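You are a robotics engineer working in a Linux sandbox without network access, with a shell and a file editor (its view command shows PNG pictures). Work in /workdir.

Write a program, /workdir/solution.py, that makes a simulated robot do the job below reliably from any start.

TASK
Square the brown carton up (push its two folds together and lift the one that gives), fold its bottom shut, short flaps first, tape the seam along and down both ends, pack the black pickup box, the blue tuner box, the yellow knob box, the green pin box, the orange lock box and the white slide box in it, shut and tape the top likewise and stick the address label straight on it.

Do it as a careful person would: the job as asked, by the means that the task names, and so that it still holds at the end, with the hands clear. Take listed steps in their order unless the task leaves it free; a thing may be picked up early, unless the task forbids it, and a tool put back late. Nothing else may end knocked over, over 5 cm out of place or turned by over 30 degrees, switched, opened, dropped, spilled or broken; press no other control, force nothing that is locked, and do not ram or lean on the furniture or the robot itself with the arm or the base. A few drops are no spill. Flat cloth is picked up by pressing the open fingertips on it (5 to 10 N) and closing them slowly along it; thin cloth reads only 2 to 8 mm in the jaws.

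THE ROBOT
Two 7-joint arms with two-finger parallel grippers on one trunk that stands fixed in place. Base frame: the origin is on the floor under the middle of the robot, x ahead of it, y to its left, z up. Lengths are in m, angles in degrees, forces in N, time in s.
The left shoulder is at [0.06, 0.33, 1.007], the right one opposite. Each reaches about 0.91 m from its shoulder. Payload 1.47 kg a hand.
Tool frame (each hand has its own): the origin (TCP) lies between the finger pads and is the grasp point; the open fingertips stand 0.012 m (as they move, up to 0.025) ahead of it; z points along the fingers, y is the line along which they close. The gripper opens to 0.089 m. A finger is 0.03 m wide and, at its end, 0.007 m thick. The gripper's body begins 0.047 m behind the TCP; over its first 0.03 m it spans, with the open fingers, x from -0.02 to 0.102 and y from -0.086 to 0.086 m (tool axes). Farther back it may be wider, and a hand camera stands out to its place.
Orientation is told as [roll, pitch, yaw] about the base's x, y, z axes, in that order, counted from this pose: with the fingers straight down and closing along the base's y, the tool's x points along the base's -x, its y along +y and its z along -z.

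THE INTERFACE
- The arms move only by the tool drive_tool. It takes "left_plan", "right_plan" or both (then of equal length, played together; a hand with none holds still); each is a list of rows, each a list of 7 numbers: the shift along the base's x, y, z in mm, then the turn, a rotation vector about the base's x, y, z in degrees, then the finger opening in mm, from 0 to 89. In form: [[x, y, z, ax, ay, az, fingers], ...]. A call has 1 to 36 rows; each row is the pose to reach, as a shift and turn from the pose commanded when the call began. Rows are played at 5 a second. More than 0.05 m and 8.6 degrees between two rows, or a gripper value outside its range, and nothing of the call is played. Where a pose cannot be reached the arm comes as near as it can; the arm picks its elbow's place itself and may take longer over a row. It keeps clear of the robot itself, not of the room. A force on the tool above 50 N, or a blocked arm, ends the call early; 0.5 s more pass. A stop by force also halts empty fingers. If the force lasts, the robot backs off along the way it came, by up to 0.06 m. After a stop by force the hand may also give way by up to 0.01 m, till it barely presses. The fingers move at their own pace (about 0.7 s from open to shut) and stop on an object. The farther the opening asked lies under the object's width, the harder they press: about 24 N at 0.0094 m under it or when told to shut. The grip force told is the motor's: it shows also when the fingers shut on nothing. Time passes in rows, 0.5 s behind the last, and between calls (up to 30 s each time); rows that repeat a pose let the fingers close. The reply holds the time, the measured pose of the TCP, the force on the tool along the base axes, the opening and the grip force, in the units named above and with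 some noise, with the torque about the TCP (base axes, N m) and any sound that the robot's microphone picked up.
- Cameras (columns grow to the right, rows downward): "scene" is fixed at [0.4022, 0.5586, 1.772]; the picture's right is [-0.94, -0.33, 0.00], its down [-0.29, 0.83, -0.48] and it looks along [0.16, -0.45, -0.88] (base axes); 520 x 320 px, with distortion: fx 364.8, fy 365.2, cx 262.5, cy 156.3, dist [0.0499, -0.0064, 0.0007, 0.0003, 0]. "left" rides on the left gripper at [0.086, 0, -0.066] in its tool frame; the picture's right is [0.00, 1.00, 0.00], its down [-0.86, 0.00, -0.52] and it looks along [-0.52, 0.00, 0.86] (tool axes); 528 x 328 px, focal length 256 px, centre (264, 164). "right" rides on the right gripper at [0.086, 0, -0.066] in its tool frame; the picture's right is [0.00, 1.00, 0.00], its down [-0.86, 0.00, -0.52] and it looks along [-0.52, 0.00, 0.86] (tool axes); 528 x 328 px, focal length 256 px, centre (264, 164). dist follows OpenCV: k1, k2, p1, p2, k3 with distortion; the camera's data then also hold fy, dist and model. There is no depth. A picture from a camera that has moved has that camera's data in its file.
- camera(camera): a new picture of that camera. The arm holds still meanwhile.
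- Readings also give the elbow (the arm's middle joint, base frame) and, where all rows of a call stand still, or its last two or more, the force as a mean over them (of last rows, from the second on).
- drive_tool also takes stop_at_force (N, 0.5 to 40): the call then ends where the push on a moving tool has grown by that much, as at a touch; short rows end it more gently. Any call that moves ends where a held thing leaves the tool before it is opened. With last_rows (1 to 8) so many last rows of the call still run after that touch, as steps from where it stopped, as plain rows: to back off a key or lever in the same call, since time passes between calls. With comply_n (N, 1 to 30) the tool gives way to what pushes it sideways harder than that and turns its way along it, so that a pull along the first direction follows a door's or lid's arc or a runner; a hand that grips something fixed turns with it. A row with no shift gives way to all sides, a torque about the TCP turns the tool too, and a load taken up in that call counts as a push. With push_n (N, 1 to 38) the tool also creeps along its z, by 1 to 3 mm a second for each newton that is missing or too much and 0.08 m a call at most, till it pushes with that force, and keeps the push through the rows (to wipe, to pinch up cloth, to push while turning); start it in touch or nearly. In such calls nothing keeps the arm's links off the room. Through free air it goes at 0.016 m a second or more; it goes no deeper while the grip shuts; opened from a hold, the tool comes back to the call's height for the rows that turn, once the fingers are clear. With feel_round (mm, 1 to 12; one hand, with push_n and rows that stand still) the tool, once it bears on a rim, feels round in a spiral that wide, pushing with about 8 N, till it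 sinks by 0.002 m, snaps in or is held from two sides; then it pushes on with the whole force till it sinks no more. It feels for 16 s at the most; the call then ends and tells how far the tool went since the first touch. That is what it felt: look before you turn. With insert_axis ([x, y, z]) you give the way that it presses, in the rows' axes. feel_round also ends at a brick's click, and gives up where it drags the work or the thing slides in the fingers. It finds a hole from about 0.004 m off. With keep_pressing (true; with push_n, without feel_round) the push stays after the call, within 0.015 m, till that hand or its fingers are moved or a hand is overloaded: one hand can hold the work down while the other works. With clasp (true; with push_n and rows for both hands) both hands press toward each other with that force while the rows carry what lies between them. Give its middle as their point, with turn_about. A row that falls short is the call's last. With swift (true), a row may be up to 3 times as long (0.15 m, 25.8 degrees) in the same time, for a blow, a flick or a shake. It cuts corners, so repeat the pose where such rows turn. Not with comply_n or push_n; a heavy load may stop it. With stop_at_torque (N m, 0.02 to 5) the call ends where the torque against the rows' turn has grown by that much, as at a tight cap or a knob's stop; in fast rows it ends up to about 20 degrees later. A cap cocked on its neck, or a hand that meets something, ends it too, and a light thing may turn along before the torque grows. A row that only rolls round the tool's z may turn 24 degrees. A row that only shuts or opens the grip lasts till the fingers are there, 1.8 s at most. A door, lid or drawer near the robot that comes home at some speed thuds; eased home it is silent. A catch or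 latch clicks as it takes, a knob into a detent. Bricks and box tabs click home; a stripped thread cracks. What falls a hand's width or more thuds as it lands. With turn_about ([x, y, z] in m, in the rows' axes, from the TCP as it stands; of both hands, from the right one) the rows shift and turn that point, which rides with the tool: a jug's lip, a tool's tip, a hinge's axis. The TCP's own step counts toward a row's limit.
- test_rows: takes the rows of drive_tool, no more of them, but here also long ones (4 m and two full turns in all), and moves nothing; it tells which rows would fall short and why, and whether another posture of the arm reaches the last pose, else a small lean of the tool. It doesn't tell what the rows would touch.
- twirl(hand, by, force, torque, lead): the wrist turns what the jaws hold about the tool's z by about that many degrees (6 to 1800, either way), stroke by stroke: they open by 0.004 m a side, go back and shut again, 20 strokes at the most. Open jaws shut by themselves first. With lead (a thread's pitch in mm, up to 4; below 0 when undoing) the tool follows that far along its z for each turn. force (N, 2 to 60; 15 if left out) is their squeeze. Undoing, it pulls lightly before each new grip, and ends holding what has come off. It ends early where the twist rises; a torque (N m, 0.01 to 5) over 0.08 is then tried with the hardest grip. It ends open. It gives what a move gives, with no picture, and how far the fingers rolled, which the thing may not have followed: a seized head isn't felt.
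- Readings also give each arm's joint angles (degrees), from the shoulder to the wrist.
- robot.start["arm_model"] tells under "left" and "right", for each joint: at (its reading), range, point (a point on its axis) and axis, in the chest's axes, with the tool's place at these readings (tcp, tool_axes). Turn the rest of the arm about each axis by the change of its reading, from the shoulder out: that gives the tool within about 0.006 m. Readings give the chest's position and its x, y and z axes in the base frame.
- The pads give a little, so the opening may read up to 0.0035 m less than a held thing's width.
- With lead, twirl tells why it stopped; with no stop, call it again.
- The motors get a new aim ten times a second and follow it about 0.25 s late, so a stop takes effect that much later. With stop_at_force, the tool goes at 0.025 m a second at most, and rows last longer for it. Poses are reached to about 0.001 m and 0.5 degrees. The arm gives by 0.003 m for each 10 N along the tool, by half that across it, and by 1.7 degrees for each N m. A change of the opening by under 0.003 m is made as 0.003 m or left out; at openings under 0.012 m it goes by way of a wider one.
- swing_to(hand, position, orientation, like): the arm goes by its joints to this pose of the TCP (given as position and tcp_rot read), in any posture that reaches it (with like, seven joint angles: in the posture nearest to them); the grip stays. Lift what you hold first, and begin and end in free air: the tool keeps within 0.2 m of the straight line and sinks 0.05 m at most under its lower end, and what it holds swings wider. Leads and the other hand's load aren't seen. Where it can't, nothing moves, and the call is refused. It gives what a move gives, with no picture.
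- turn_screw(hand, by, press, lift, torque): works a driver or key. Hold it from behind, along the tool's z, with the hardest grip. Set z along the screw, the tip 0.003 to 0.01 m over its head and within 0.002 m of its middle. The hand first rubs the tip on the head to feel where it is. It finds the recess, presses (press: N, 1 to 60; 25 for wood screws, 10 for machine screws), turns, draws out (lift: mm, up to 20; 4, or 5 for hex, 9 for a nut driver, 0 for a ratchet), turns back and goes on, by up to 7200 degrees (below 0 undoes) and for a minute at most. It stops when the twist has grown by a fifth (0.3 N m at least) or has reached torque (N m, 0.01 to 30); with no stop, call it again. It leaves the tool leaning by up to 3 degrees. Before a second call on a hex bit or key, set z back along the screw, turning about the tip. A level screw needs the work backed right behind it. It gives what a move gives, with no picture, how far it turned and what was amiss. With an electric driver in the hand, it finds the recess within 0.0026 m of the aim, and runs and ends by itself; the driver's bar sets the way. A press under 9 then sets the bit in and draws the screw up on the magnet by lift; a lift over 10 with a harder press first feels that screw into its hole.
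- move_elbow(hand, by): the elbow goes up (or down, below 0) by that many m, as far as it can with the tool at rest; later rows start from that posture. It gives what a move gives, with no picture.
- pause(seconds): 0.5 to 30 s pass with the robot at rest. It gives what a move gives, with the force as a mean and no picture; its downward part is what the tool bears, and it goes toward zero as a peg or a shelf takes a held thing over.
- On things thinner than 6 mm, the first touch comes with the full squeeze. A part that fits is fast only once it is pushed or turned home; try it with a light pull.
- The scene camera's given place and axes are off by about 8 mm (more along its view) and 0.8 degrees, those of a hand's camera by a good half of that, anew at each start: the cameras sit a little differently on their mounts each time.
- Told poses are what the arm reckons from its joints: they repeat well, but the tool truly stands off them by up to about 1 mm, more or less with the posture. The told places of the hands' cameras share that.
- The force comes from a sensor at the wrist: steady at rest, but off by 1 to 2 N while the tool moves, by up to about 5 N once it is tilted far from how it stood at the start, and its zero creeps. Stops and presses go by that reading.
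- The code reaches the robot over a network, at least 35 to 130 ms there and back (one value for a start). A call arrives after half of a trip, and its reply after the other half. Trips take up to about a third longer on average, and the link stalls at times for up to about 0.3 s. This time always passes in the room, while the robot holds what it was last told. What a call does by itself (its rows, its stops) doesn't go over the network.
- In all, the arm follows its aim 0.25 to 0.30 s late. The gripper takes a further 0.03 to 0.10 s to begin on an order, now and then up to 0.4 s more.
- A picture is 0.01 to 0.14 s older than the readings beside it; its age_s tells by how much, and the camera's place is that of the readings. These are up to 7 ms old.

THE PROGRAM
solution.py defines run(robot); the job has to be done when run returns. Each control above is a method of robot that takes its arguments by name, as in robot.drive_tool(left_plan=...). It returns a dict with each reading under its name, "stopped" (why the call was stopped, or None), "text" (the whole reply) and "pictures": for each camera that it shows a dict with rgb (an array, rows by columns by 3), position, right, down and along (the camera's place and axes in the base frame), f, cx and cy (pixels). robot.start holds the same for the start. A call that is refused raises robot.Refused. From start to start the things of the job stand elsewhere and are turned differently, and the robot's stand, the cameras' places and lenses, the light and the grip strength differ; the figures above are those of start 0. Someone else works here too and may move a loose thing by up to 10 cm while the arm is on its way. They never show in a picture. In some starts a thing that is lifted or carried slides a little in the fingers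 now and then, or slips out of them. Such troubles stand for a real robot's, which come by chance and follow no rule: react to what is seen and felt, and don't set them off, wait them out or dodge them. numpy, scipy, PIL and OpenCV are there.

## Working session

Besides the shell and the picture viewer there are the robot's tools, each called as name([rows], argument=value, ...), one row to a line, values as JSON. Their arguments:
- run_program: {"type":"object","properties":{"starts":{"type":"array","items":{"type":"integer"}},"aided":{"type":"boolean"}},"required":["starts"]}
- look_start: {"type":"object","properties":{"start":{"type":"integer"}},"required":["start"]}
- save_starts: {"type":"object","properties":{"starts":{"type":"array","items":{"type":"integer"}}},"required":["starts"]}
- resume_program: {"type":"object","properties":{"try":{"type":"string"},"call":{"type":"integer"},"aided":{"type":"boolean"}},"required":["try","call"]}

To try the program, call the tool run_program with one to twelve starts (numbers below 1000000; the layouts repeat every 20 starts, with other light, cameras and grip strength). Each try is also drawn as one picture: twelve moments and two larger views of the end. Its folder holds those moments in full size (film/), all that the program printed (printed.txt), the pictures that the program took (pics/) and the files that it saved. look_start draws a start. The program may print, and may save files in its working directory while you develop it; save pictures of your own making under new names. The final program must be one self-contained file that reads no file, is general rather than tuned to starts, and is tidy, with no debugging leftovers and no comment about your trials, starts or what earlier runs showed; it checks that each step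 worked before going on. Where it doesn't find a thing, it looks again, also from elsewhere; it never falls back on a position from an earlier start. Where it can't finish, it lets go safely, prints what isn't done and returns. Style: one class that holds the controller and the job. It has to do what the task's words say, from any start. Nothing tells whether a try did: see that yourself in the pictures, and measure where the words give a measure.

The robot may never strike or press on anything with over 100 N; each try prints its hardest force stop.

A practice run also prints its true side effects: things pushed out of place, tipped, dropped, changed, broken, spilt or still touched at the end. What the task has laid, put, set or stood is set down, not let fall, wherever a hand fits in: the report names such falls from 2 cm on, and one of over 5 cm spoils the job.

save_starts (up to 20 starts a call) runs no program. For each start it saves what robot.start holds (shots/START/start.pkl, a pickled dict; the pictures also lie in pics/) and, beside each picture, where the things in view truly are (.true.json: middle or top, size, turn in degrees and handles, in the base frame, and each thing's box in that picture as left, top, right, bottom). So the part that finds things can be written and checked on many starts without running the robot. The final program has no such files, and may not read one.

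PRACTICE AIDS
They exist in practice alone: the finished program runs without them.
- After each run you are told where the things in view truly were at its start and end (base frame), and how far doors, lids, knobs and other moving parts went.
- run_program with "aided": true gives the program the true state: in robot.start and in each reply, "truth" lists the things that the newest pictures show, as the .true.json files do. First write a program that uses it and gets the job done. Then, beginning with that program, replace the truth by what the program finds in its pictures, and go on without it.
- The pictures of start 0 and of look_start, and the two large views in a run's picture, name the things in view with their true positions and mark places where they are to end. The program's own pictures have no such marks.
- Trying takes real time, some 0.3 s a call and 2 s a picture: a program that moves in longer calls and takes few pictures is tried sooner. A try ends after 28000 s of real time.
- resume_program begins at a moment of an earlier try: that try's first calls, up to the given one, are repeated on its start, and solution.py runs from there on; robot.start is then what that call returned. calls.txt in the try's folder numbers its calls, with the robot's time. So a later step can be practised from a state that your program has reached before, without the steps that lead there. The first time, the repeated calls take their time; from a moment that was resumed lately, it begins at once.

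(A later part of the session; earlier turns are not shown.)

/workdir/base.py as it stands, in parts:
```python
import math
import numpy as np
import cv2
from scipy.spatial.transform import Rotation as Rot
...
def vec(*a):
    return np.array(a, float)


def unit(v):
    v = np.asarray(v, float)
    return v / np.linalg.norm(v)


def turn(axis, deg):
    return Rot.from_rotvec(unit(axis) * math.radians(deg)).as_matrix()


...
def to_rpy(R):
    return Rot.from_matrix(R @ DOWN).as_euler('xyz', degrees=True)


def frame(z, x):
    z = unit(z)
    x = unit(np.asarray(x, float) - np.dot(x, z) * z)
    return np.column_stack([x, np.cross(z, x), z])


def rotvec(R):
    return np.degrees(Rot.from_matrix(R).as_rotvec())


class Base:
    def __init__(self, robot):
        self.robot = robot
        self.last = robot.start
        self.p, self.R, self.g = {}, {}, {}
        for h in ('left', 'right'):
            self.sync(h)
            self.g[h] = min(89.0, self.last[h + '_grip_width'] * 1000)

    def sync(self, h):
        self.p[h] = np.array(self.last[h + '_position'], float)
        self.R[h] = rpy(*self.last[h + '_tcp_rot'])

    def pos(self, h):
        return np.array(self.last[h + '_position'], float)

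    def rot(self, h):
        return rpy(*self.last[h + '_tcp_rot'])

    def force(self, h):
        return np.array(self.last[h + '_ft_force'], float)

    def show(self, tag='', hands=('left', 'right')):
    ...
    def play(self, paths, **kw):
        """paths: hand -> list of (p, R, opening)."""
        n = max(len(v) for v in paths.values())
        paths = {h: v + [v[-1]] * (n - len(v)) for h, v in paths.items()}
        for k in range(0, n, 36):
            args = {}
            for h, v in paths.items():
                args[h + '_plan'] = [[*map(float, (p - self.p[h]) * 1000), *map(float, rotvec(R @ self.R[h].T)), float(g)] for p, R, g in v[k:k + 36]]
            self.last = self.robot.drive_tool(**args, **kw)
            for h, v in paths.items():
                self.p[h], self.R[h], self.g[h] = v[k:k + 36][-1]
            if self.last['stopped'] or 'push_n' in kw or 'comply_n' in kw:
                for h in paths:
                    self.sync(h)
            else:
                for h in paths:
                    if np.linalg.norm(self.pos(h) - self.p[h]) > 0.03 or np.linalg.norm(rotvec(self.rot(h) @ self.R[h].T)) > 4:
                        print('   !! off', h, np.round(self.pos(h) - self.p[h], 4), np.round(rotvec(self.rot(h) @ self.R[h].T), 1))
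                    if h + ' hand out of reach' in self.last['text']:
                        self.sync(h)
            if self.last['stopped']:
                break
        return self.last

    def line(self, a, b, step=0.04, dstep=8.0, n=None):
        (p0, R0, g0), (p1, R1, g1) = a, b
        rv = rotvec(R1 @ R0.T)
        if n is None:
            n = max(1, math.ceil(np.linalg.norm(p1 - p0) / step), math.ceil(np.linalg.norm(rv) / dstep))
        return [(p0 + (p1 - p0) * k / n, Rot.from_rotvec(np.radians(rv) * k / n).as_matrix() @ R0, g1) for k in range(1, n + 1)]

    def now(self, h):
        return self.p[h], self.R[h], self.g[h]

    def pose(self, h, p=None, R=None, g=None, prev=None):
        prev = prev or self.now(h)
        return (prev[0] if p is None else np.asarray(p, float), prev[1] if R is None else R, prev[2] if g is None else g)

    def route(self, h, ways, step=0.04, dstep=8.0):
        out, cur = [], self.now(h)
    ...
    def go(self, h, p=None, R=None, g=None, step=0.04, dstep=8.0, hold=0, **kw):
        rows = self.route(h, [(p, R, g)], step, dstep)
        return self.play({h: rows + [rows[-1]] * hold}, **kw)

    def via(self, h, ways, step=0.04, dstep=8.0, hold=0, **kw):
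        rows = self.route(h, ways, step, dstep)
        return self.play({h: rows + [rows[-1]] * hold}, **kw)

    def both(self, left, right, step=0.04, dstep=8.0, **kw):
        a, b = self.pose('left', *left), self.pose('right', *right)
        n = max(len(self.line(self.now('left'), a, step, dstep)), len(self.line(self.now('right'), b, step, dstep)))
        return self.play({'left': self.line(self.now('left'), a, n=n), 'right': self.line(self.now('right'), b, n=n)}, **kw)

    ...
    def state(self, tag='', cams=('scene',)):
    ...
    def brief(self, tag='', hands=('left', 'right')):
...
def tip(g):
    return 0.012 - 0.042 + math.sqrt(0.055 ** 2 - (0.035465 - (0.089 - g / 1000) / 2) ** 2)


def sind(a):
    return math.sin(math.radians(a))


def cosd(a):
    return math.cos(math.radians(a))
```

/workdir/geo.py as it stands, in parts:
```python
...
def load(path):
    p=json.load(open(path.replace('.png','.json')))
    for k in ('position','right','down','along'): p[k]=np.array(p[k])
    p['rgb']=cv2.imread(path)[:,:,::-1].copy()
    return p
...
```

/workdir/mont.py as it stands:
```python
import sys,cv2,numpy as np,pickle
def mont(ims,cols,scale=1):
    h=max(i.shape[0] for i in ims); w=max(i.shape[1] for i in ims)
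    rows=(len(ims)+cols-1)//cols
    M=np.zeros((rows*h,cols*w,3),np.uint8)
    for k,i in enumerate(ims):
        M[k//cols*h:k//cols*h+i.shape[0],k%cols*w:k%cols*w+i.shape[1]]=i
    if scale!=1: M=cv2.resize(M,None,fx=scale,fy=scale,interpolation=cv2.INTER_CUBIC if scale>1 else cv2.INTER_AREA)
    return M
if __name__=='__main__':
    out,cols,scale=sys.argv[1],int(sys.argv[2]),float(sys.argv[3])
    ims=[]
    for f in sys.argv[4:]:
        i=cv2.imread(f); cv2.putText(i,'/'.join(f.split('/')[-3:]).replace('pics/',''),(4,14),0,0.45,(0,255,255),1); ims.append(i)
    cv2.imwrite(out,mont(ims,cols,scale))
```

run_program(starts=[14], aided=true)

```text
start 14: the program ran to its end; ended at 33 s after 19 calls; force stops 0; side effects: sh carton back is still touched; sh carton left is still touched; picture: runs/011_start14/film.png
truly, at the start (base frame, m): brown carton middle [0.464, -0.237, 0.852], turned -79.0 degrees; black pickup box middle [0.36, -0.028, 0.866], turned -79.0 degrees; brown carton inside top [0.425, -0.244, 0.923], turned -79.0 degrees; blue tuner box middle [0.362, 0.112, 0.865], turned -70.0 degrees; yellow knob box middle [0.375, 0.217, 0.863], turned 93.0 degrees; green pin box middle [0.451, 0.009, 0.861], turned 152.0 degrees; orange lock box middle [0.543, 0.042, 0.863], turned -96.0 degrees; white slide box middle [0.478, 0.148, 0.865], turned 162.0 degrees; address label middle [0.62, -0.111, 0.932], turned -90.0 degrees; brown carton left bottom flap middle [0.381, -0.217, 0.858], turned to 0.0 degrees (shut 90.0, open 0.0); brown carton front bottom flap middle [0.384, -0.252, 0.852], turned to 0.0 degrees (shut 90.0, open 0.0); brown carton left wall middle [0.457, -0.203, 0.858], turned to 2.0 degrees (shut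 90.0, open 0.0); brown carton back bottom flap middle [0.41, -0.39, 0.861], turned to 0.0 degrees (shut 90.0, open 0.0); brown carton left top flap middle [0.533, -0.188, 0.858], turned to 0.0 degrees (shut 90.0, open 0.0); brown carton back wall middle [0.49, -0.375, 0.861], turned to 178.0 degrees (shut 90.0, open 0.0); brown carton right bottom flap middle [0.42, -0.423, 0.854], turned to -0.0 degrees (shut 90.0, open 0.0)
truly, at the end (base frame, m): brown carton middle [0.465, -0.239, 0.862], turned -78.0 degrees; black pickup box middle [0.36, -0.028, 0.866], turned -79.0 degrees; blue tuner box middle [0.362, 0.112, 0.865], turned -70.0 degrees; brown carton left wall middle [0.454, -0.186, 0.922], turned to 48.0 degrees (shut 90.0, open 0.0); brown carton right wall middle [0.497, -0.393, 0.9], turned to 48.0 degrees (shut 90.0, open 0.0); brown carton left top flap middle [0.53, -0.17, 0.922], turned to 0.0 degrees (shut 90.0, open 0.0); brown carton left bottom flap middle [0.378, -0.201, 0.922], turned to 0.0 degrees (shut 90.0, open 0.0); brown carton back wall middle [0.486, -0.34, 0.96], turned to 132.0 degrees (shut 90.0, open 0.0); brown carton right bottom flap middle [0.421, -0.408, 0.9], turned to -0.0 degrees (shut 90.0, open 0.0); brown carton back bottom flap middle [0.406, -0.356, 0.96], turned to 0.0 degrees (shut 90.0, open 0.0); brown carton back top flap middle [0.565, -0.323, 0.96], turned to 0.0 degrees (shut 90.0, open 0.0); brown carton front top flap middle [0.544, -0.222, 0.862], turned to 0.1 degrees (shut 90.0, open 0.0); red tape gun middle [0.508, -0.579, 0.879], turned -3.0 degrees; brown carton front bottom flap middle [0.385, -0.255, 0.862], turned to 0.1 degrees (shut 90.0, open 0.0); cored solder wire middle [0.877, -0.349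, 0.851], turned -87.0 degrees; carton leaflet middle [0.781, 0.128, 0.963], turned -90.0 degrees
truly, parts that move: brown carton left bottom flap turns from 90 (shut) to 0 (open) degrees: 0 at the start, 0 to 0 on the way, 0 at the end; brown carton front bottom flap turns from 90 (shut) to 0 (open) degrees: 0 at the start, 0 to 0.1 on the way, 0.1 at the end; brown carton left wall turns from 90 (shut) to 0 (open) degrees: 2 at the start, 2 to 102.4 on the way, 48 at the end; brown carton back bottom flap turns from 90 (shut) to 0 (open) degrees: 0 at the start, 0 to 0 on the way, 0 at the end; brown carton left top flap turns from 90 (shut) to 0 (open) degrees: 0 at the start, 0 to 0 on the way, 0 at the end; brown carton back wall turns from 90 (shut) to 0 (open) degrees: 178 at the start, 77.6 to 178 on the way, 132 at the end; brown carton right bottom flap turns from 90 (shut) to 0 (open) degrees: -0 at the start, -0 to -0 on the way, -0 at the end; brown carton right wall turns from 90 (shut) to 0 (open) degrees: 2 at the start, 2 to 102.4 on the way, 48 at the end
[] t=8.1 l: p=[0.4409, -0.118, 0.8759] F=[-0.4, 0.4, -0.3] r: p=[0.5134, -0.4919, 0.8787] F=[-0.5, 0.1, -0.2] 
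[arc 2] t=9.9 l: p=[0.4453, -0.1222, 0.8762] F=[-10.8, 28.4, 10.2] r: p=[0.5109, -0.4941, 0.8816] F=[6.0, -27.0, 0.8] 
<arc 2> t=9.9 carton [0.465, -0.239, 0.852] yaw -80.0 tilt 0 | lw=3 ltf=0 lbf=0 rbf=-0 bw=177 btf=0
[arc 15] t=12.4 l: p=[0.4447, -0.1203, 0.8764] F=[-1.6, 3.1, 1.7] r: p=[0.5112, -0.4905, 0.9131] F=[0.2, -2.5, -0.3] stopped in row 6 (left hand): the held thing left the tool; the commanded pose is now the measured one
<arc 15> t=12.4 carton [0.465, -0.238, 0.858] yaw -80.0 tilt 3 | lw=8 ltf=0 lbf=0 rbf=-0 bw=172 ftf=0
[arc 40] t=14.7 l: p=[0.4407, -0.1079, 0.8787] F=[-2.4, 7.0, 0.6] r: p=[0.509, -0.4636, 0.9591] F=[1.6, -9.3, 4.8] 
<arc 40> t=14.7 carton [0.464, -0.235, 0.859] yaw -79.0 tilt 4 | lw=41 rw=41 ltf=0 lbf=0 bw=139 rbf=-0
[arc 70] t=16.7 l: p=[0.4402, -0.1039, 0.8773] F=[-1.6, 7.8, -0.1] r: p=[0.4981, -0.4044, 1.0049] F=[-0.7, -7.7, 14.0] 
<arc 70> t=16.7 carton [0.464, -0.234, 0.862] yaw -79.0 tilt 6 | lw=74 rw=74 ltf=0 lbf=0 bw=106 rtf=-0 rbf=-0
[arc 95] t=18.4 l: p=[0.4397, -0.1044, 0.8773] F=[-2.0, 6.5, -0.3] r: p=[0.4859, -0.3397, 1.015] F=[-3.9, -0.6, 19.1] 
<arc 95> t=18.4 carton [0.464, -0.235, 0.863] yaw -79.0 tilt 6 | lw=102 rw=102 ltf=0 lbf=0 rtf=-0 rbf=-0 bw=78
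<released> t=21.9 carton [0.465, -0.239, 0.862] yaw -78.0 tilt 5 | lw=48 rw=48 ltf=0 lbf=0 bw=132 rbf=-0 rtf=-0 bbf=0 btf=0 ftf=0 fbf=0
<10 s> t=21.9 carton [0.465, -0.239, 0.862] yaw -78.0 tilt 5 | lw=48 rw=48 ltf=0 lbf=0 bw=132 rbf=-0 rtf=-0 bbf=0 btf=0 ftf=0 fbf=0
```

```bash
cd /workdir
cat > kin.py <<'EOF'
import pickle, numpy as np
from base import *
S=pickle.load(open('/workdir/shots/0/start.pkl','rb'))
class Arm:
    def __init__(s,h,start=S):
        m=start['arm_model'][h]; c=np.array(start['chest position'])
        s.at=np.array(m['at']); s.rng=np.array(m['range']); s.pt=np.array(m['point'])+c; s.ax=np.array([unit(a) for a in m['axis']])
        s.tcp=np.array(m['tcp'])+c; U,_,V=np.linalg.svd(np.array(m['tool_axes']).T); s.R=U@V
    def fk(s,q):
        R=np.eye(3); t=np.zeros(3); P=[];A=[]
        Rs=Rot.from_rotvec(s.ax*np.radians(q-s.at)[:,None]).as_matrix()
        for i in range(7):
            P.append(R@s.pt[i]+t); A.append(R@s.ax[i])
            t=R@(s.pt[i]-Rs[i]@s.pt[i])+t; R=R@Rs[i]
        return R@s.tcp+t,R@s.R,np.array(P),np.array(A)
    def ik(s,p,R,q,it=60,margin=3):
        q=np.array(q,float)
        for _ in range(it):
            pp,RR,P,A=s.fk(q)
            e=np.r_[p-pp,0.25*Rot.from_matrix(R@RR.T).as_rotvec()]
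            if np.linalg.norm(e)<3e-4: break
            J=np.vstack([np.cross(A,pp-P).T,0.25*A.T])
            for _ in range(3):
                dq=np.degrees(J.T@np.linalg.solve(J@J.T+1e-4*np.eye(6),e))
                bad=((q<=s.rng[:,0]+margin)&(dq<0))|((q>=s.rng[:,1]-margin)&(dq>0))
                if not bad.any(): break
                J[:,bad]=0
            dq*=min(1,20/max(1e-9,abs(dq).max()))
            q=np.clip(q+dq,s.rng[:,0]+margin,s.rng[:,1]-margin)
        return q,np.linalg.norm(e)
ARM={h:Arm(h) for h in ('left','right')}
if __name__=='__main__':
    print(ARM['right'].fk(np.array([126.2,-48.3,-125.2,63.6,-37.0,88.6,13.4]))[0],'vs [0.6343, -0.5876, 0.9582]')
    print(to_rpy(ARM['right'].fk(np.array([126.2,-48.3,-125.2,63.6,-37.0,88.6,13.4]))[1]))
EOF
python3 kin.py
python3 - <<'EOF'
s=open('/workdir/base.py').read()
old=s[s.index("        n = max(len(v) for v in paths.values())"):s.index("    def line(self")]
new='''        n = max(len(v) for v in paths.values())
        paths = {h: v + [v[-1]] * (n - len(v)) for h, v in paths.items()}
        k = 0
        while k < n:
            args = {}
            for h, v in paths.items():
                args[h + '_plan'] = [[*map(float, (p - self.p[h]) * 1000), *map(float, rotvec(R @ self.R[h].T)), float(g)] for p, R, g in v[k:k + 36]]
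            self.last = self.robot.drive_tool(**args, **kw)
            for h, v in paths.items():
                self.p[h], self.R[h], self.g[h] = v[k:k + 36][-1]
            why = self.last['stopped']
            if why or 'push_n' in kw or 'comply_n' in kw:
                for h in (('left', 'right') if why and 'measured one' in self.last['text'] and len(paths) > 1 else paths):
                    self.sync(h)
            else:
                for h in paths:
                    if np.linalg.norm(self.pos(h) - self.p[h]) > 0.03 or np.linalg.norm(rotvec(self.rot(h) @ self.R[h].T)) > 4:
                        print('   !! off', h, np.round(self.pos(h) - self.p[h], 4), np.round(rotvec(self.rot(h) @ self.R[h].T), 1))
                    if h + ' hand out of reach' in self.last['text']:
                        print('   !! reach', [l for l in self.last['text'].split('\\n') if 'out of reach' in l])
                        self.sync(h)
            if why and 'left the tool' in self.last['text']:
                row = int(re.search(r'stopped in row (\\d+)', self.last['text']).group(1))
                print('   (left the tool, row %d of %d)' % (k + row, n))
                k += row - 1
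                pre = {h: self.line(self.now(h), v[k]) for h, v in paths.items()}
                m = max(len(v) for v in pre.values())
                paths = {h: self.line(self.now(h), v[k], n=m) + v[k + 1:] for h, v in paths.items()}
                k, n = 0, len(next(iter(paths.values())))
                continue
            if why:
                break
            k += 36
        return self.last

'''
s=s.replace(old,new).replace("import math\n","import math\nimport re\n")
open('/workdir/base.py','w').write(s)
EOF
cat > solution.py <<'EOF'
import sys; sys.path.insert(0,'/workdir')
from base import *
def run(robot):
    b=Base(robot)
    T={t['name']:t for t in robot.start['truth']}
    c=np.array(T['brown carton']['centre']); c[2]=0.85; u=turn(Z,T['brown carton']['yaw'])@X; a=np.cross(Z,u)
    RL=lambda a: frame(sind(a)*u-cosd(a)*Z,u); RR=frame(-Z,-u)
    g=40
    L=lambda s,z,a: (c+s*u+z*Z-RL(a)@vec(-0.015,0,tip(g))-u*0.03*cosd(a),RL(a),g)
    Rr=lambda s,z: (c+s*u+z*Z-RR@vec(0.015,0,tip(g)),RR,g)
    b.both(L(-0.115,0.1,0),Rr(0.25,0.1))
    b.both(L(-0.115,0.01,0),Rr(0.255,0.004),step=0.02)
    b.both(L(-0.106,0.002,0),Rr(0.244,0.004),step=0.003)
    def st(tag):
        b.brief(tag); b.state(tag,('scene',))
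    def arc(A,pre,tl,sh=0):
        b.play({'right':[Rr(0.105+0.14*cosd(a)-p,0.004+max(0,0.14*(sind(a)-sind(2))-0.008*min(1,max(0,a-15)/30))) for a,p in zip(A,pre)],'left':[L(-0.105+p,0.002+0.1*p,t) for p,t in zip(pre,tl)]}); st('arc %d'%A[-1])
    arc([2]*6+[4,6,8,10,12,15],list(np.linspace(0.003,0.017,6))+[0.017,0.017,0.017,0.017,0.016,0.015],[0]*12)
    arc([18,21,25,30,35,40],[0.012,0.009,0.006,0.003,0.001,0.0],[0]*6)
    b.go('left',b.p['left']-u*0.02); st('left off')
    b.go('left',*L(-0.125,0.002,50))
    b.go('left',*L(-0.105,0.002,50),step=0.005); st('left on')
    arc([45,50,55,60,65,70],[0.0]*6,[50]*6)
    arc([75,80,85,90],[0.0]*4,[50]*4)
    b.go('right',b.p['right']+u*0.13-Z*0.03,step=0.01); st('released')
    b.both((b.p['left']-u*0.03+Z*0.1,),(b.p['right']+u*0.02+Z*0.1,))
    st('clear')
EOF
```

```text
[ 0.63459795 -0.58755705  0.95836903] vs [0.6343, -0.5876, 0.9582]
[ 1.21082280e-01 -3.82457588e+00  1.60044885e+02]
```

run_program(starts=[6], aided=true)

```text
start 6: the program ran to its end; ended at 27 s after 20 calls; force stops 0; side effects: none; picture: runs/012_start6/film.png
truly, at the start (base frame, m): brown carton middle [0.654, -0.138, 0.852], turned -74.0 degrees; black pickup box middle [0.561, 0.086, 0.866], turned -176.0 degrees; brown carton inside top [0.616, -0.148, 0.923], turned -74.0 degrees; blue tuner box middle [0.557, 0.181, 0.865], turned -108.0 degrees; yellow knob box middle [0.646, 0.101, 0.863], turned -80.0 degrees; green pin box middle [0.658, 0.183, 0.861], turned -140.0 degrees; orange lock box middle [0.737, 0.167, 0.863], turned 102.0 degrees; white slide box middle [0.643, 0.296, 0.865], turned 61.0 degrees; address label middle [0.82, -0.011, 0.932], turned -90.0 degrees; brown carton left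 bottom flap middle [0.57, -0.125, 0.858], turned to 0.0 degrees (shut 90.0, open 0.0); brown carton front bottom flap middle [0.576, -0.16, 0.852], turned to 0.0 degrees (shut 90.0, open 0.0); brown carton back bottom flap middle [0.614, -0.294, 0.861], turned to 0.0 degrees (shut 90.0, open 0.0)
truly, at the end (base frame, m): brown carton middle [0.663, -0.135, 0.852], turned -75.0 degrees; black pickup box middle [0.561, 0.086, 0.866], turned -176.0 degrees; brown carton inside top [0.624, -0.145, 0.923], turned -75.0 degrees; blue tuner box middle [0.557, 0.181, 0.865], turned -108.0 degrees; yellow knob box middle [0.646, 0.101, 0.863], turned -80.0 degrees; green pin box middle [0.658, 0.183, 0.861], turned -140.0 degrees; orange lock box middle [0.737, 0.167, 0.863], turned 102.0 degrees; white slide box middle [0.643, 0.296, 0.865], turned 61.0 degrees; address label middle [0.82, -0.011, 0.932], turned -90.0 degrees; brown carton left wall middle [0.65, -0.087, 0.896], turned to 35.7 degrees (shut 90.0, open 0.0); brown carton left bottom flap middle [0.575, -0.107, 0.896], turned to 0.2 degrees (shut 90.0, open 0.0); brown carton left top flap middle [0.724, -0.066, 0.896], turned to 0.0 degrees (shut 90.0, open 0.0); brown carton right wall middle [0.706, -0.292, 0.893], turned to 35.7 degrees (shut 90.0, open 0.0); red tape gun middle [0.702, -0.475, 0.879], turned 1.0 degrees; brown carton back wall middle [0.693, -0.244, 0.937], turned to 144.3 degrees (shut 90.0, open 0.0); brown carton right bottom flap middle [0.631, -0.312, 0.894], turned to 1.2 degrees (shut 90.0, open 0.0)
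truly, parts that move: brown carton left bottom flap turns from 90 (shut) to 0 (open) degrees: 0 at the start, 0 to 0.2 on the way, 0.2 at the end; brown carton front bottom flap turns from 90 (shut) to 0 (open) degrees: 0 at the start, 0 to 5.5 on the way, 1.3 at the end; brown carton back bottom flap turns from 90 (shut) to 0 (open) degrees: 0 at the start, 0 to 0 on the way, 0 at the end; brown carton left wall turns from 90 (shut) to 0 (open) degrees: 2 at the start, 2 to 95.7 on the way, 35.7 at the end; brown carton right wall turns from 90 (shut) to 0 (open) degrees: 2 at the start, 2 to 95.7 on the way, 35.7 at the end; brown carton left top flap turns from 90 (shut) to 0 (open) degrees: 0 at the start, 0 to 0 on the way, 0 at the end; brown carton right bottom flap turns from 90 (shut) to 0 (open) degrees: -0 at the start, -0 to 3.5 on the way, 1.2 at the end; brown carton right top flap turns from 90 (shut) to 0 (open) degrees: -0 at the start, -0 to -0 on the way, -0 at the end
[arc 15] t=11.4 l: p=[0.6265, -0.0236, 0.8758] F=[-7.5, 18.7, 1.3] r: p=[0.7214, -0.3869, 0.9139] F=[6.8, -19.7, 1.8] 
<arc 15> t=11.4 carton [0.657, -0.139, 0.862] yaw -75.0 tilt 6 | lw=2 lbf=0 ltf=0 rbf=-0 bw=178 fbf=0
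[arc 40] t=13.5 l: p=[0.6217, -0.0135, 0.8751] F=[-4.9, 11.7, 1.1] r: p=[0.7176, -0.3689, 0.9606] F=[5.0, -14.1, 3.0] 
<arc 40> t=13.5 carton [0.653, -0.127, 0.876] yaw -75.0 tilt 14 | lw=2 lbf=0 ltf=0 rbf=-0 bw=178 fbf=0
[left off] t=14.4 l: p=[0.6156, -0.0025, 0.8752] F=[-1.1, 1.9, -0.2] r: p=[0.7165, -0.3581, 0.9566] F=[0.8, -2.4, 0.2] 
<left off> t=14.4 carton [0.648, -0.116, 0.875] yaw -74.0 tilt 13 | lw=2 lbf=0 ltf=0 rbf=-0 bw=178 fbf=0
[left on] t=18.2 l: p=[0.6183, 0.0028, 0.8771] F=[-6.0, 16.5, -1.0] r: p=[0.7176, -0.3688, 0.9603] F=[5.3, -15.2, 2.7] 
<left on> t=18.2 carton [0.653, -0.124, 0.891] yaw -75.0 tilt 10 | lw=2 rbf=-0 lbf=0 bw=178 ltf=0 bbf=0
[arc 70] t=20.1 l: p=[0.6166, -0.0047, 0.8789] F=[-0.6, 4.7, -1.1] r: p=[0.7018, -0.3052, 1.0023] F=[2.4, -4.8, 3.4] 
<arc 70> t=20.1 carton [0.673, -0.1, 0.887] yaw -72.0 tilt 16 | lw=64 lbf=0 fbf=6 rbf=4 bw=116 ltf=0 bbf=0
[arc 90] t=21.6 l: p=[0.617, -0.0098, 0.8786] F=[-0.6, 1.2, -0.6] r: p=[0.687, -0.2537, 1.005] F=[0.8, -1.7, 0.4] 
<arc 90> t=21.6 carton [0.666, -0.129, 0.867] yaw -76.0 tilt 8 | lw=96 rw=96 lbf=0 rbf=1 rtf=-0 ltf=0 bw=84
[released] t=25.1 l: p=[0.6171, -0.0098, 0.8787] F=[-0.1, 0.3, -0.8] r: p=[0.7228, -0.3775, 0.9752] F=[0.2, -0.3, -0.2] 
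<released> t=25.1 carton [0.663, -0.135, 0.862] yaw -75.0 tilt 5 | lw=36 lbf=0 rw=36 ltf=0 bw=144 rbf=1
   !! off left [ 0.0022 -0.0089 -0.0335] [-0.2  0.   0.1]
   !! off right [-0.0031  0.0096 -0.0498] [-0.2 -0.1 -0.1]
   !! reach ['right hand out of reach, approached as far as the arm can: row 2 (row 2: the arm is stretched; short by 0.017 m and 0.0 degrees)']
[clear] t=26.4 l: p=[0.6113, 0.0097, 0.9454] F=[0.5, -0.5, -0.6] r: p=[0.7253, -0.3879, 1.0252] F=[0.2, -0.2, 0.0] right hand out of reach, approached as far as the arm can: row 2 (row 2: the arm is stretched; short by 0.017 m and 0.0 degrees)
<clear> t=26.4 carton [0.663, -0.135, 0.852] yaw -75.0 tilt 0 | lw=36 lbf=0 ltf=0 rw=36 bw=144 rbf=1
```

```bash
cd /workdir; python3 - <<'EOF'
s=open('/workdir/base.py').read()
s=s.replace("""                    if h + ' hand out of reach' in self.last['text']:
                        print('   !! reach', [l for l in self.last['text'].split('\\n') if 'out of reach' in l])
                        self.sync(h)
""","""                if 'out of reach' in self.last['text']:
                    print('   !! reach', [l for l in self.last['text'].split('\\n') if 'out of reach' in l])
                    for h in paths:
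                        self.sync(h)
""")
open('/workdir/base.py','w').write(s)
EOF
cat > solution.py <<'EOF'
import sys; sys.path.insert(0,'/workdir')
from base import *
def run(robot):
    b=Base(robot)
    T={t['name']:t for t in robot.start['truth']}
    c=np.array(T['brown carton']['centre']); c[2]=0.85; u=turn(Z,T['brown carton']['yaw'])@X; a=np.cross(Z,u)
    g=0
    def L(s,z,t):
        R=frame(sind(t)*u-cosd(t)*Z,-a); return (c+s*u+z*Z-R@vec(0,-0.007,tip(g)),R,g)
    def Rr(s,z,t):
        R=frame(-sind(t)*u-cosd(t)*Z,a); return (c+s*u+z*Z-R@vec(0,-0.007,tip(g)),R,g)
    b.both(L(-0.115,0.05,10),Rr(0.25,0.05,10))
    for tl,zl,tr,zr,F in [(10,0.0035,10,0.0085,20),(10,0.0035,10,0.0085,30),(10,0.0035,0,0.003,20),(10,0.0035,0,0.003,30),(0,0.002,10,0.0085,30),(10,0.0035,10,0.0065,30),(10,0.0035,10,0.0105,30),(10,0.0055,10,0.0085,30),(0,0.002,0,0.003,30),(0,0.002,0,0.003,40)]:
        b.both(L(-0.112,zl,tl),Rr(0.252,zr,tr),step=0.01)
        d=0
        b.both(L(-0.105,zl,tl),Rr(0.245,zr,tr),step=0.003)
        for k in range(4):
            f=b.force('right')@u
            if f>F-2: break
            d+=(F-f)*0.0005
            b.both(L(-0.105+d,zl,tl),Rr(0.245-d,zr,tr),step=0.004)
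        f0=(b.force('left').tolist(),b.force('right').tolist())
        b.go('right',b.p['right']+Z*0.02,step=0.003)
        print((tl,zl,tr,zr,F),'d %.4f'%d,f0,b.force('right')); b.state('',('right','left'))
        b.go('right',b.p['right']-Z*0.02,step=0.005)
        b.both(L(-0.112,zl,tl),Rr(0.252,zr,tr),step=0.005)
EOF
```

```text
(no output)
```

run_program(starts=[6], aided=true)

```text
start 6: the program ran to its end; ended at 136 s after 109 calls; force stops 0; side effects: sh carton back is still touched; picture: runs/013_start6/film.png
truly, at the start (base frame, m): brown carton middle [0.654, -0.138, 0.852], turned -74.0 degrees; black pickup box middle [0.561, 0.086, 0.866], turned -176.0 degrees; brown carton inside top [0.616, -0.148, 0.923], turned -74.0 degrees; blue tuner box middle [0.557, 0.181, 0.865], turned -108.0 degrees; yellow knob box middle [0.646, 0.101, 0.863], turned -80.0 degrees; green pin box middle [0.658, 0.183, 0.861], turned -140.0 degrees; orange lock box middle [0.737, 0.167, 0.863], turned 102.0 degrees; white slide box middle [0.643, 0.296, 0.865], turned 61.0 degrees; address label middle [0.82, -0.011, 0.932], turned -90.0 degrees; brown carton left bottom flap middle [0.57, -0.125, 0.858], turned to 0.0 degrees (shut 90.0, open 0.0); brown carton front bottom flap middle [0.576, -0.16, 0.852], turned to 0.0 degrees (shut 90.0, open 0.0); brown carton back bottom flap middle [0.614, -0.294, 0.861], turned to 0.0 degrees (shut 90.0, open 0.0)
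truly, at the end (base frame, m): brown carton middle [0.682, -0.226, 0.855], turned -74.0 degrees; black pickup box middle [0.561, 0.086, 0.866], turned -176.0 degrees; brown carton inside top [0.644, -0.239, 0.927], turned -74.0 degrees; yellow knob box middle [0.646, 0.101, 0.863], turned -80.0 degrees; orange lock box middle [0.737, 0.167, 0.863], turned 102.0 degrees; address label middle [0.82, -0.011, 0.932], turned -90.0 degrees; brown carton back wall middle [0.721, -0.36, 0.859], turned to 178.0 degrees (shut 90.0, open 0.0); brown carton back bottom flap middle [0.643, -0.383, 0.859], turned to 0.0 degrees (shut 90.0, open 0.0); brown carton back top flap middle [0.799, -0.337, 0.859], turned to 0.0 degrees (shut 90.0, open 0.0); red tape gun middle [0.707, -0.521, 0.879], turned -10.0 degrees; brown carton left wall middle [0.672, -0.192, 0.863], turned to 2.0 degrees (shut 90.0, open 0.0); brown carton front bottom flap middle [0.604, -0.249, 0.855], turned to 0.1 degrees (shut 90.0, open 0.0); brown carton left bottom flap middle [0.597, -0.214, 0.863], turned to 0.0 degrees (shut 90.0, open 0.0); brown carton left top flap middle [0.746, -0.171, 0.863], turned to 0.0 degrees (shut 90.0, open 0.0); label feeder middle [0.873, -0.011, 0.893], turned -90.0 degrees; cored solder wire middle [1.076, -0.249, 0.851], turned -87.0 degrees
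truly, parts that move: brown carton left bottom flap turns from 90 (shut) to 0 (open) degrees: 0 at the start, 0 to 0 on the way, 0 at the end; brown carton front bottom flap turns from 90 (shut) to 0 (open) degrees: 0 at the start, 0 to 0.1 on the way, 0.1 at the end; brown carton back bottom flap turns from 90 (shut) to 0 (open) degrees: 0 at the start, 0 to 0 on the way, 0 at the end; brown carton right wall turns from 90 (shut) to 0 (open) degrees: 2 at the start, 2 to 12.6 on the way, 2 at the end; brown carton left wall turns from 90 (shut) to 0 (open) degrees: 2 at the start, 2 to 12.6 on the way, 2 at the end; brown carton right top flap turns from 90 (shut) to 0 (open) degrees: -0 at the start, -0 to 0.2 on the way, 0.1 at the end; brown carton right bottom flap turns from 90 (shut) to 0 (open) degrees: -0 at the start, -0 to 0.1 on the way, 0.1 at the end; brown carton left top flap turns from 90 (shut) to 0 (open) degrees: 0 at the start, 0 to 0 on the way, 0 at the end
(10, 0.0035, 10, 0.0085, 20) d 0.0186 ([-7.2, 17.7, 3.7], [5.4, -18.6, 0.2]) [  5.  -17.8   1.2]
<> t=13.7 carton [0.658, -0.14, 0.858] yaw -76.0 tilt 4 | lw=2 rw=2 lbf=0 ltf=0 rbf=-0 rtf=-0
(10, 0.0035, 10, 0.0085, 30) d 0.0269 ([-10.5, 27.0, 6.2], [7.9, -26.9, 0.5]) [  6.1 -25.    3.4]
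<> t=25.6 carton [0.66, -0.141, 0.852] yaw -76.0 tilt 0 | lw=12 rw=12 lbf=0 ltf=0 bw=168 rbf=-0
(10, 0.0035, 0, 0.003, 20) d 0.0130 ([-6.3, 17.1, 3.2], [5.6, -18.5, -0.5]) [  4.4 -16.9   0.9]
<> t=36.8 carton [0.657, -0.135, 0.858] yaw -75.0 tilt 4 | lw=2 rw=2 lbf=0 ltf=0 rbf=-0 rtf=-0
(10, 0.0035, 0, 0.003, 30) d 0.0212 ([-10.4, 26.3, 4.6], [7.8, -27.0, 0.0]) [  5.7 -23.5   2.9]
<> t=47.5 carton [0.659, -0.136, 0.852] yaw -76.0 tilt 0 | lw=13 rw=13 lbf=0 ltf=0 rbf=-0 bw=167
(0, 0.002, 10, 0.0085, 30) d 0.0266 ([-10.5, 27.7, 7.5], [7.7, -27.3, 0.6]) [  6.6 -24.6   3.3]
<> t=59.8 carton [0.661, -0.141, 0.852] yaw -76.0 tilt 0 | lw=13 rw=13 lbf=0 ltf=0 rbf=-0 bw=168
(10, 0.0035, 10, 0.0065, 30) d 0.0262 ([-10.6, 26.8, 5.3], [8.7, -27.8, 1.1]) [  5.9 -24.3   3.1]
<> t=72.1 carton [0.661, -0.14, 0.852] yaw -76.0 tilt 0 | lw=12 rw=12 lbf=0 ltf=0 rbf=-0 bw=168
(10, 0.0035, 10, 0.0105, 30) d 0.0510 ([-1.7, 4.6, 0.5], [1.5, -2.5, 3.9]) [ 0.  -0.4  0.4]
<> t=85.8 carton [0.669, -0.185, 0.854] yaw -74.0 tilt 1 | bw=178 rw=2 lw=2 bbf=0 rbf=0 btf=0 rtf=0
(10, 0.0055, 10, 0.0085, 30) d 0.0563 ([-2.3, 7.3, 1.1], [0.9, -4.0, 6.5]) [-0.2  0.1  0.5]
<> t=100.5 carton [0.671, -0.19, 0.855] yaw -74.0 tilt 2 | bw=178 rw=2 lw=2 bbf=0 btf=0 rbf=0 rtf=0
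(0, 0.002, 0, 0.003, 30) d 0.0529 ([-2.9, 9.6, 1.8], [1.7, -5.1, 8.6]) [ 0.5 -0.1 -0.1]
<> t=115.6 carton [0.672, -0.193, 0.855] yaw -74.0 tilt 2 | bw=178 rw=2 lw=2 bbf=0 btf=0 rbf=0 rtf=0
   !! reach ['left hand out of reach, approached as far as the arm can: row 3 (row 3: the arm is stretched; short by 0.004 m and 0.0 degrees)']
(0, 0.002, 0, 0.003, 40) d 0.0722 ([-3.2, 9.0, 1.0], [1.0, -5.4, 9.7]) [-0.2 -0.4 -0.1]
<> t=131.1 carton [0.673, -0.202, 0.852] yaw -74.0 tilt 0 | bw=178 rw=2 lw=2 bbf=0 btf=0 rbf=0 rtf=0
```

```bash
cd /workdir; head -8 $(ls -d runs/* | tail -1)/printed.txt | cut -c1-200
```

```text
(10, 0.0035, 10, 0.0085, 20) d 0.0186 ([-7.2, 17.7, 3.7], [5.4, -18.6, 0.2]) [  5.  -17.8   1.2]
<> t=13.7 carton [0.658, -0.14, 0.858] yaw -76.0 tilt 4 | lw=2 rw=2 lbf=0 ltf=0 rbf=-0 rtf=-0
(10, 0.0035, 10, 0.0085, 30) d 0.0269 ([-10.5, 27.0, 6.2], [7.9, -26.9, 0.5]) [  6.1 -25.    3.4]
<> t=25.6 carton [0.66, -0.141, 0.852] yaw -76.0 tilt 0 | lw=12 rw=12 lbf=0 ltf=0 bw=168 rbf=-0
(10, 0.0035, 0, 0.003, 20) d 0.0130 ([-6.3, 17.1, 3.2], [5.6, -18.5, -0.5]) [  4.4 -16.9   0.9]
<> t=36.8 carton [0.657, -0.135, 0.858] yaw -75.0 tilt 4 | lw=2 rw=2 lbf=0 ltf=0 rbf=-0 rtf=-0
(10, 0.0035, 0, 0.003, 30) d 0.0212 ([-10.4, 26.3, 4.6], [7.8, -27.0, 0.0]) [  5.7 -23.5   2.9]
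<> t=47.5 carton [0.659, -0.136, 0.852] yaw -76.0 tilt 0 | lw=13 rw=13 lbf=0 ltf=0 rbf=-0 bw=167
```

```bash
cd /workdir; cat > solution.py <<'EOF'
import sys; sys.path.insert(0,'/workdir')
from base import *
def run(robot):
    b=Base(robot)
    T={t['name']:t for t in robot.start['truth']}
    c=np.array(T['brown carton']['centre']); c[2]=0.85; u=turn(Z,T['brown carton']['yaw'])@X; a=np.cross(Z,u)
    RL=lambda a: frame(sind(a)*u-cosd(a)*Z,u); RR=frame(-Z,-u)
    g=0
    L=lambda s,z,a: (c+s*u+z*Z-RL(a)@vec(-0.015,0,tip(g))-u*0.03*cosd(a),RL(a),g)
    Rr=lambda s,z: (c+s*u+z*Z-RR@vec(0.015,0,tip(g)),RR,g)
    b.both(L(-0.115,0.06,2),Rr(0.25,0.06))
    b.both(L(-0.115,0.01,2),Rr(0.255,0.004),step=0.02)
    b.both(L(-0.106,0.0015,2),Rr(0.244,0.002),step=0.003)
    def st(tag,cams=('scene',)):
        b.brief(tag); return b.state(tag,cams)
    d=0
    for k in range(5):
        f=np.dot(b.force('right'),u)
        if f>32: break
        d+=(34-f)*0.00055
        b.both(L(-0.105+d,0.0015+0.05*d,2),Rr(0.245-d,0.002-0.1*d),step=0.004)
    b.brief('pressed %.4f'%d)
    def rows(th):
        p=d*np.interp(th,[12,35],[1,0]); tl=np.interp(th,[35,85],[2,52])
        lift=0.03*(sind(tl)-sind(2)); 
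        al=math.degrees(math.asin(lift/0.21))
        s=0.105+0.14*cosd(th-al); z=0.14*sind(th-al)
        return L(-0.105+p,0.0015+0.05*p,tl),Rr(s-p,0.002-0.1*p+max(0,z-0.005))
    def arc(A):
        r=[rows(t) for t in A]
        b.play({'left':[x[0] for x in r],'right':[x[1] for x in r]}); return st('arc %d'%A[-1])
    arc([4,6,8,10,12,15,18,21,25,30,35])
    arc(np.arange(40,86,5))
    arc(np.arange(90,106,5))
    arc(np.arange(100,39,-5))
    b.both((b.p['left']-u*0.02,),(b.p['right']+u*0.02,))
    b.both((b.p['left']+Z*0.12-a*0.03,),(b.p['right']+Z*0.05-a*0.1,))
    T=st('clear',('scene','left','right'))
EOF
```

```text
(no output)
```

run_program(starts=[6], aided=true)

```text
start 6: the program ran to its end; ended at 25 s after 19 calls; force stops 0; side effects: none; picture: runs/014_start6/film.png
truly, at the start (base frame, m): brown carton middle [0.654, -0.138, 0.852], turned -74.0 degrees; black pickup box middle [0.561, 0.086, 0.866], turned -176.0 degrees; brown carton inside top [0.616, -0.148, 0.923], turned -74.0 degrees; blue tuner box middle [0.557, 0.181, 0.865], turned -108.0 degrees; yellow knob box middle [0.646, 0.101, 0.863], turned -80.0 degrees; green pin box middle [0.658, 0.183, 0.861], turned -140.0 degrees; orange lock box middle [0.737, 0.167, 0.863], turned 102.0 degrees; white slide box middle [0.643, 0.296, 0.865], turned 61.0 degrees; address label middle [0.82, -0.011, 0.932], turned -90.0 degrees; brown carton left bottom flap middle [0.57, -0.125, 0.858], turned to 0.0 degrees (shut 90.0, open 0.0); brown carton front bottom flap middle [0.576, -0.16, 0.852], turned to 0.0 degrees (shut 90.0, open 0.0); brown carton back bottom flap middle [0.614, -0.294, 0.861], turned to 0.0 degrees (shut 90.0, open 0.0)
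truly, at the end (base frame, m): black pickup box middle [0.561, 0.086, 0.866], turned -176.0 degrees; blue tuner box middle [0.557, 0.181, 0.865], turned -108.0 degrees; yellow knob box middle [0.646, 0.101, 0.863], turned -80.0 degrees; green pin box middle [0.658, 0.183, 0.861], turned -140.0 degrees; orange lock box middle [0.737, 0.167, 0.863], turned 102.0 degrees; white slide box middle [0.643, 0.296, 0.865], turned 61.0 degrees; brown carton left wall middle [0.639, -0.085, 0.905], turned to 45.2 degrees (shut 90.0, open 0.0); brown carton left bottom flap middle [0.565, -0.106, 0.905], turned to 0.0 degrees (shut 90.0, open 0.0); brown carton right bottom flap middle [0.623, -0.311, 0.902], turned to -0.0 degrees (shut 90.0, open 0.0); brown carton back bottom flap middle [0.604, -0.257, 0.955], turned to 0.0 degrees (shut 90.0, open 0.0); brown carton left top flap middle [0.714, -0.064, 0.905], turned to 0.0 degrees (shut 90.0, open 0.0); red tape gun middle [0.707, -0.486, 0.879], turned -1.0 degrees; brown carton back wall middle [0.682, -0.235, 0.955], turned to 134.8 degrees (shut 90.0, open 0.0); brown carton front bottom flap middle [0.577, -0.162, 0.852], turned to 0.0 degrees (shut 90.0, open 0.0); brown carton right top flap middle [0.772, -0.268, 0.902], turned to -0.0 degrees (shut 90.0, open 0.0); brown carton back top flap middle [0.76, -0.212, 0.955], turned to 0.0 degrees (shut 90.0, open 0.0)
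truly, parts that move: brown carton left bottom flap turns from 90 (shut) to 0 (open) degrees: 0 at the start, 0 to 0 on the way, 0 at the end; brown carton front bottom flap turns from 90 (shut) to 0 (open) degrees: 0 at the start, 0 to 0 on the way, 0 at the end; brown carton back bottom flap turns from 90 (shut) to 0 (open) degrees: 0 at the start, 0 to 0 on the way, 0 at the end; brown carton right wall turns from 90 (shut) to 0 (open) degrees: 2 at the start, 2 to 105.3 on the way, 45.2 at the end; brown carton left wall turns from 90 (shut) to 0 (open) degrees: 2 at the start, 2 to 105.4 on the way, 45.2 at the end; brown carton right top flap turns from 90 (shut) to 0 (open) degrees: -0 at the start, -0 to -0 on the way, -0 at the end; brown carton right bottom flap turns from 90 (shut) to 0 (open) degrees: -0 at the start, -0 to -0 on the way, -0 at the end; brown carton left top flap turns from 90 (shut) to 0 (open) degrees: 0 at the start, 0 to 0 on the way, 0 at the end
[pressed 0.0273] t=11.6 l: p=[0.6332, -0.0234, 0.8772] F=[-9.8, 31.5, 5.8] r: p=[0.7185, -0.391, 0.8782] F=[7.7, -31.6, 0.9] 
[arc 35] t=14.4 l: p=[0.621, -0.0194, 0.8756] F=[-1.2, 2.4, 0.3] r: p=[0.7189, -0.3659, 0.9523] F=[0.9, -3.5, 0.2] 
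<arc 35> t=14.4 carton [0.654, -0.137, 0.854] yaw -74.0 tilt 1 | lw=32 rw=32 lbf=0 ltf=0 rbf=-0 bw=148
[arc 85] t=17.2 l: p=[0.6176, -0.0099, 0.8793] F=[-0.2, 1.1, -1.7] r: p=[0.6946, -0.2795, 1.0086] F=[0.7, -2.1, 0.5] 
<arc 85> t=17.2 carton [0.654, -0.137, 0.863] yaw -74.0 tilt 6 | lw=86 rw=86 lbf=0 ltf=0 rbf=-0 rtf=-0 bw=94
[arc 105] t=18.7 l: p=[0.6182, -0.0081, 0.8789] F=[-0.8, 2.4, -1.5] r: p=[0.682, -0.2333, 1.01] F=[0.9, -3.1, 0.2] 
<arc 105> t=18.7 carton [0.655, -0.136, 0.864] yaw -74.0 tilt 7 | lw=105 rw=105 lbf=0 ltf=0 rbf=-0 rtf=-0 bw=75
[arc 40] t=22.1 l: p=[0.6199, -0.0196, 0.8775] F=[0.0, -0.5, 0.1] r: p=[0.717, -0.3569, 0.9595] F=[0.2, -0.2, 0.0] 
<arc 40> t=22.1 carton [0.655, -0.14, 0.852] yaw -74.0 tilt 0 | lw=45 lbf=0 ltf=0 rbf=-0 bw=135 fbf=0
[clear] t=24.8 l: p=[0.5855, -0.0083, 0.9981] F=[-0.2, -0.1, -0.6] r: p=[0.6263, -0.404, 1.0102] F=[0.3, -0.3, -0.1] 
<clear> t=24.8 carton [0.655, -0.14, 0.852] yaw -74.0 tilt 0 | lw=45 lbf=0 rbf=-0 bbf=0 ltf=0 bw=135 fbf=0 rtf=-0 btf=0
```

```bash
cd /workdir; cp solution.py exp_square.py; python3 - <<'EOF'
s=open('/workdir/base.py').read()
s=s.replace("        self.last = robot.start\n","        self.last = robot.start if 'left_position' in robot.start else robot.pause(seconds=0.5)\n")
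s+='''

def about(pose, c, R, shift=(0, 0, 0)):
    return (c + R @ (pose[0] - c) + np.asarray(shift), R @ pose[1], pose[2])
'''
open('/workdir/base.py','w').write(s)
EOF
cat > solution.py <<'EOF'
import sys; sys.path.insert(0,'/workdir')
from base import *
def run(robot):
    b=Base(robot)
    def st(tag,cams=('scene',)):
        b.brief(tag); return b.state(tag,cams)
    c=vec(0.655,-0.14,0.85); u=turn(Z,-74)@X; a=np.cross(Z,u); th=45.2
    f=vec(0.604,-0.257,0.955)
    psi=20
    z=cosd(psi)*a+sind(psi)*u
    R=frame(z,u)
    p=f-u*0.05-a*0.012
    b.go('right',(0.45,-0.45,1.15))
    b.via('left',[(p-z*0.1+Z*0.08,None,50),(p-z*0.1+Z*0.03,R,50),(p-z*0.07,R,50)]); b.show()
    b.go('left',p,step=0.02); b.go('left',g=0,hold=2); b.show('pinched',['left'])
    f0=b.force('left')
    mid=c+u*0.07*cosd(th)+Z*0.055
    P0=b.now('left'); 
    b.go('left',p+Z*0.07); st('lifted'); print('weight',b.force('left')-f0)
    s=1 if np.dot(turn(u,90)@a,Z)<0 else -1
    dest=vec(0.62,-0.19,0.85+0.1135)
    rows=[about(P0,mid,turn(u,s*t),Z*0.075+(dest+Z*0.02-mid-Z*0.075)*t/90) for t in np.linspace(0,90,13)[1:]]
    b.play({'left':rows}); st('turned'); b.show('',['left'])
    b.go('left',b.p['left']-Z*0.04,step=0.005,stop_at_force=3); T=st('down')
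    for n,t in T.items():
        if 'carton' in n: print(n,{k:v for k,v in t.items() if k in('centre','pivot','axis','size','yaw','handles')})
EOF
```

```text
(no output)
```

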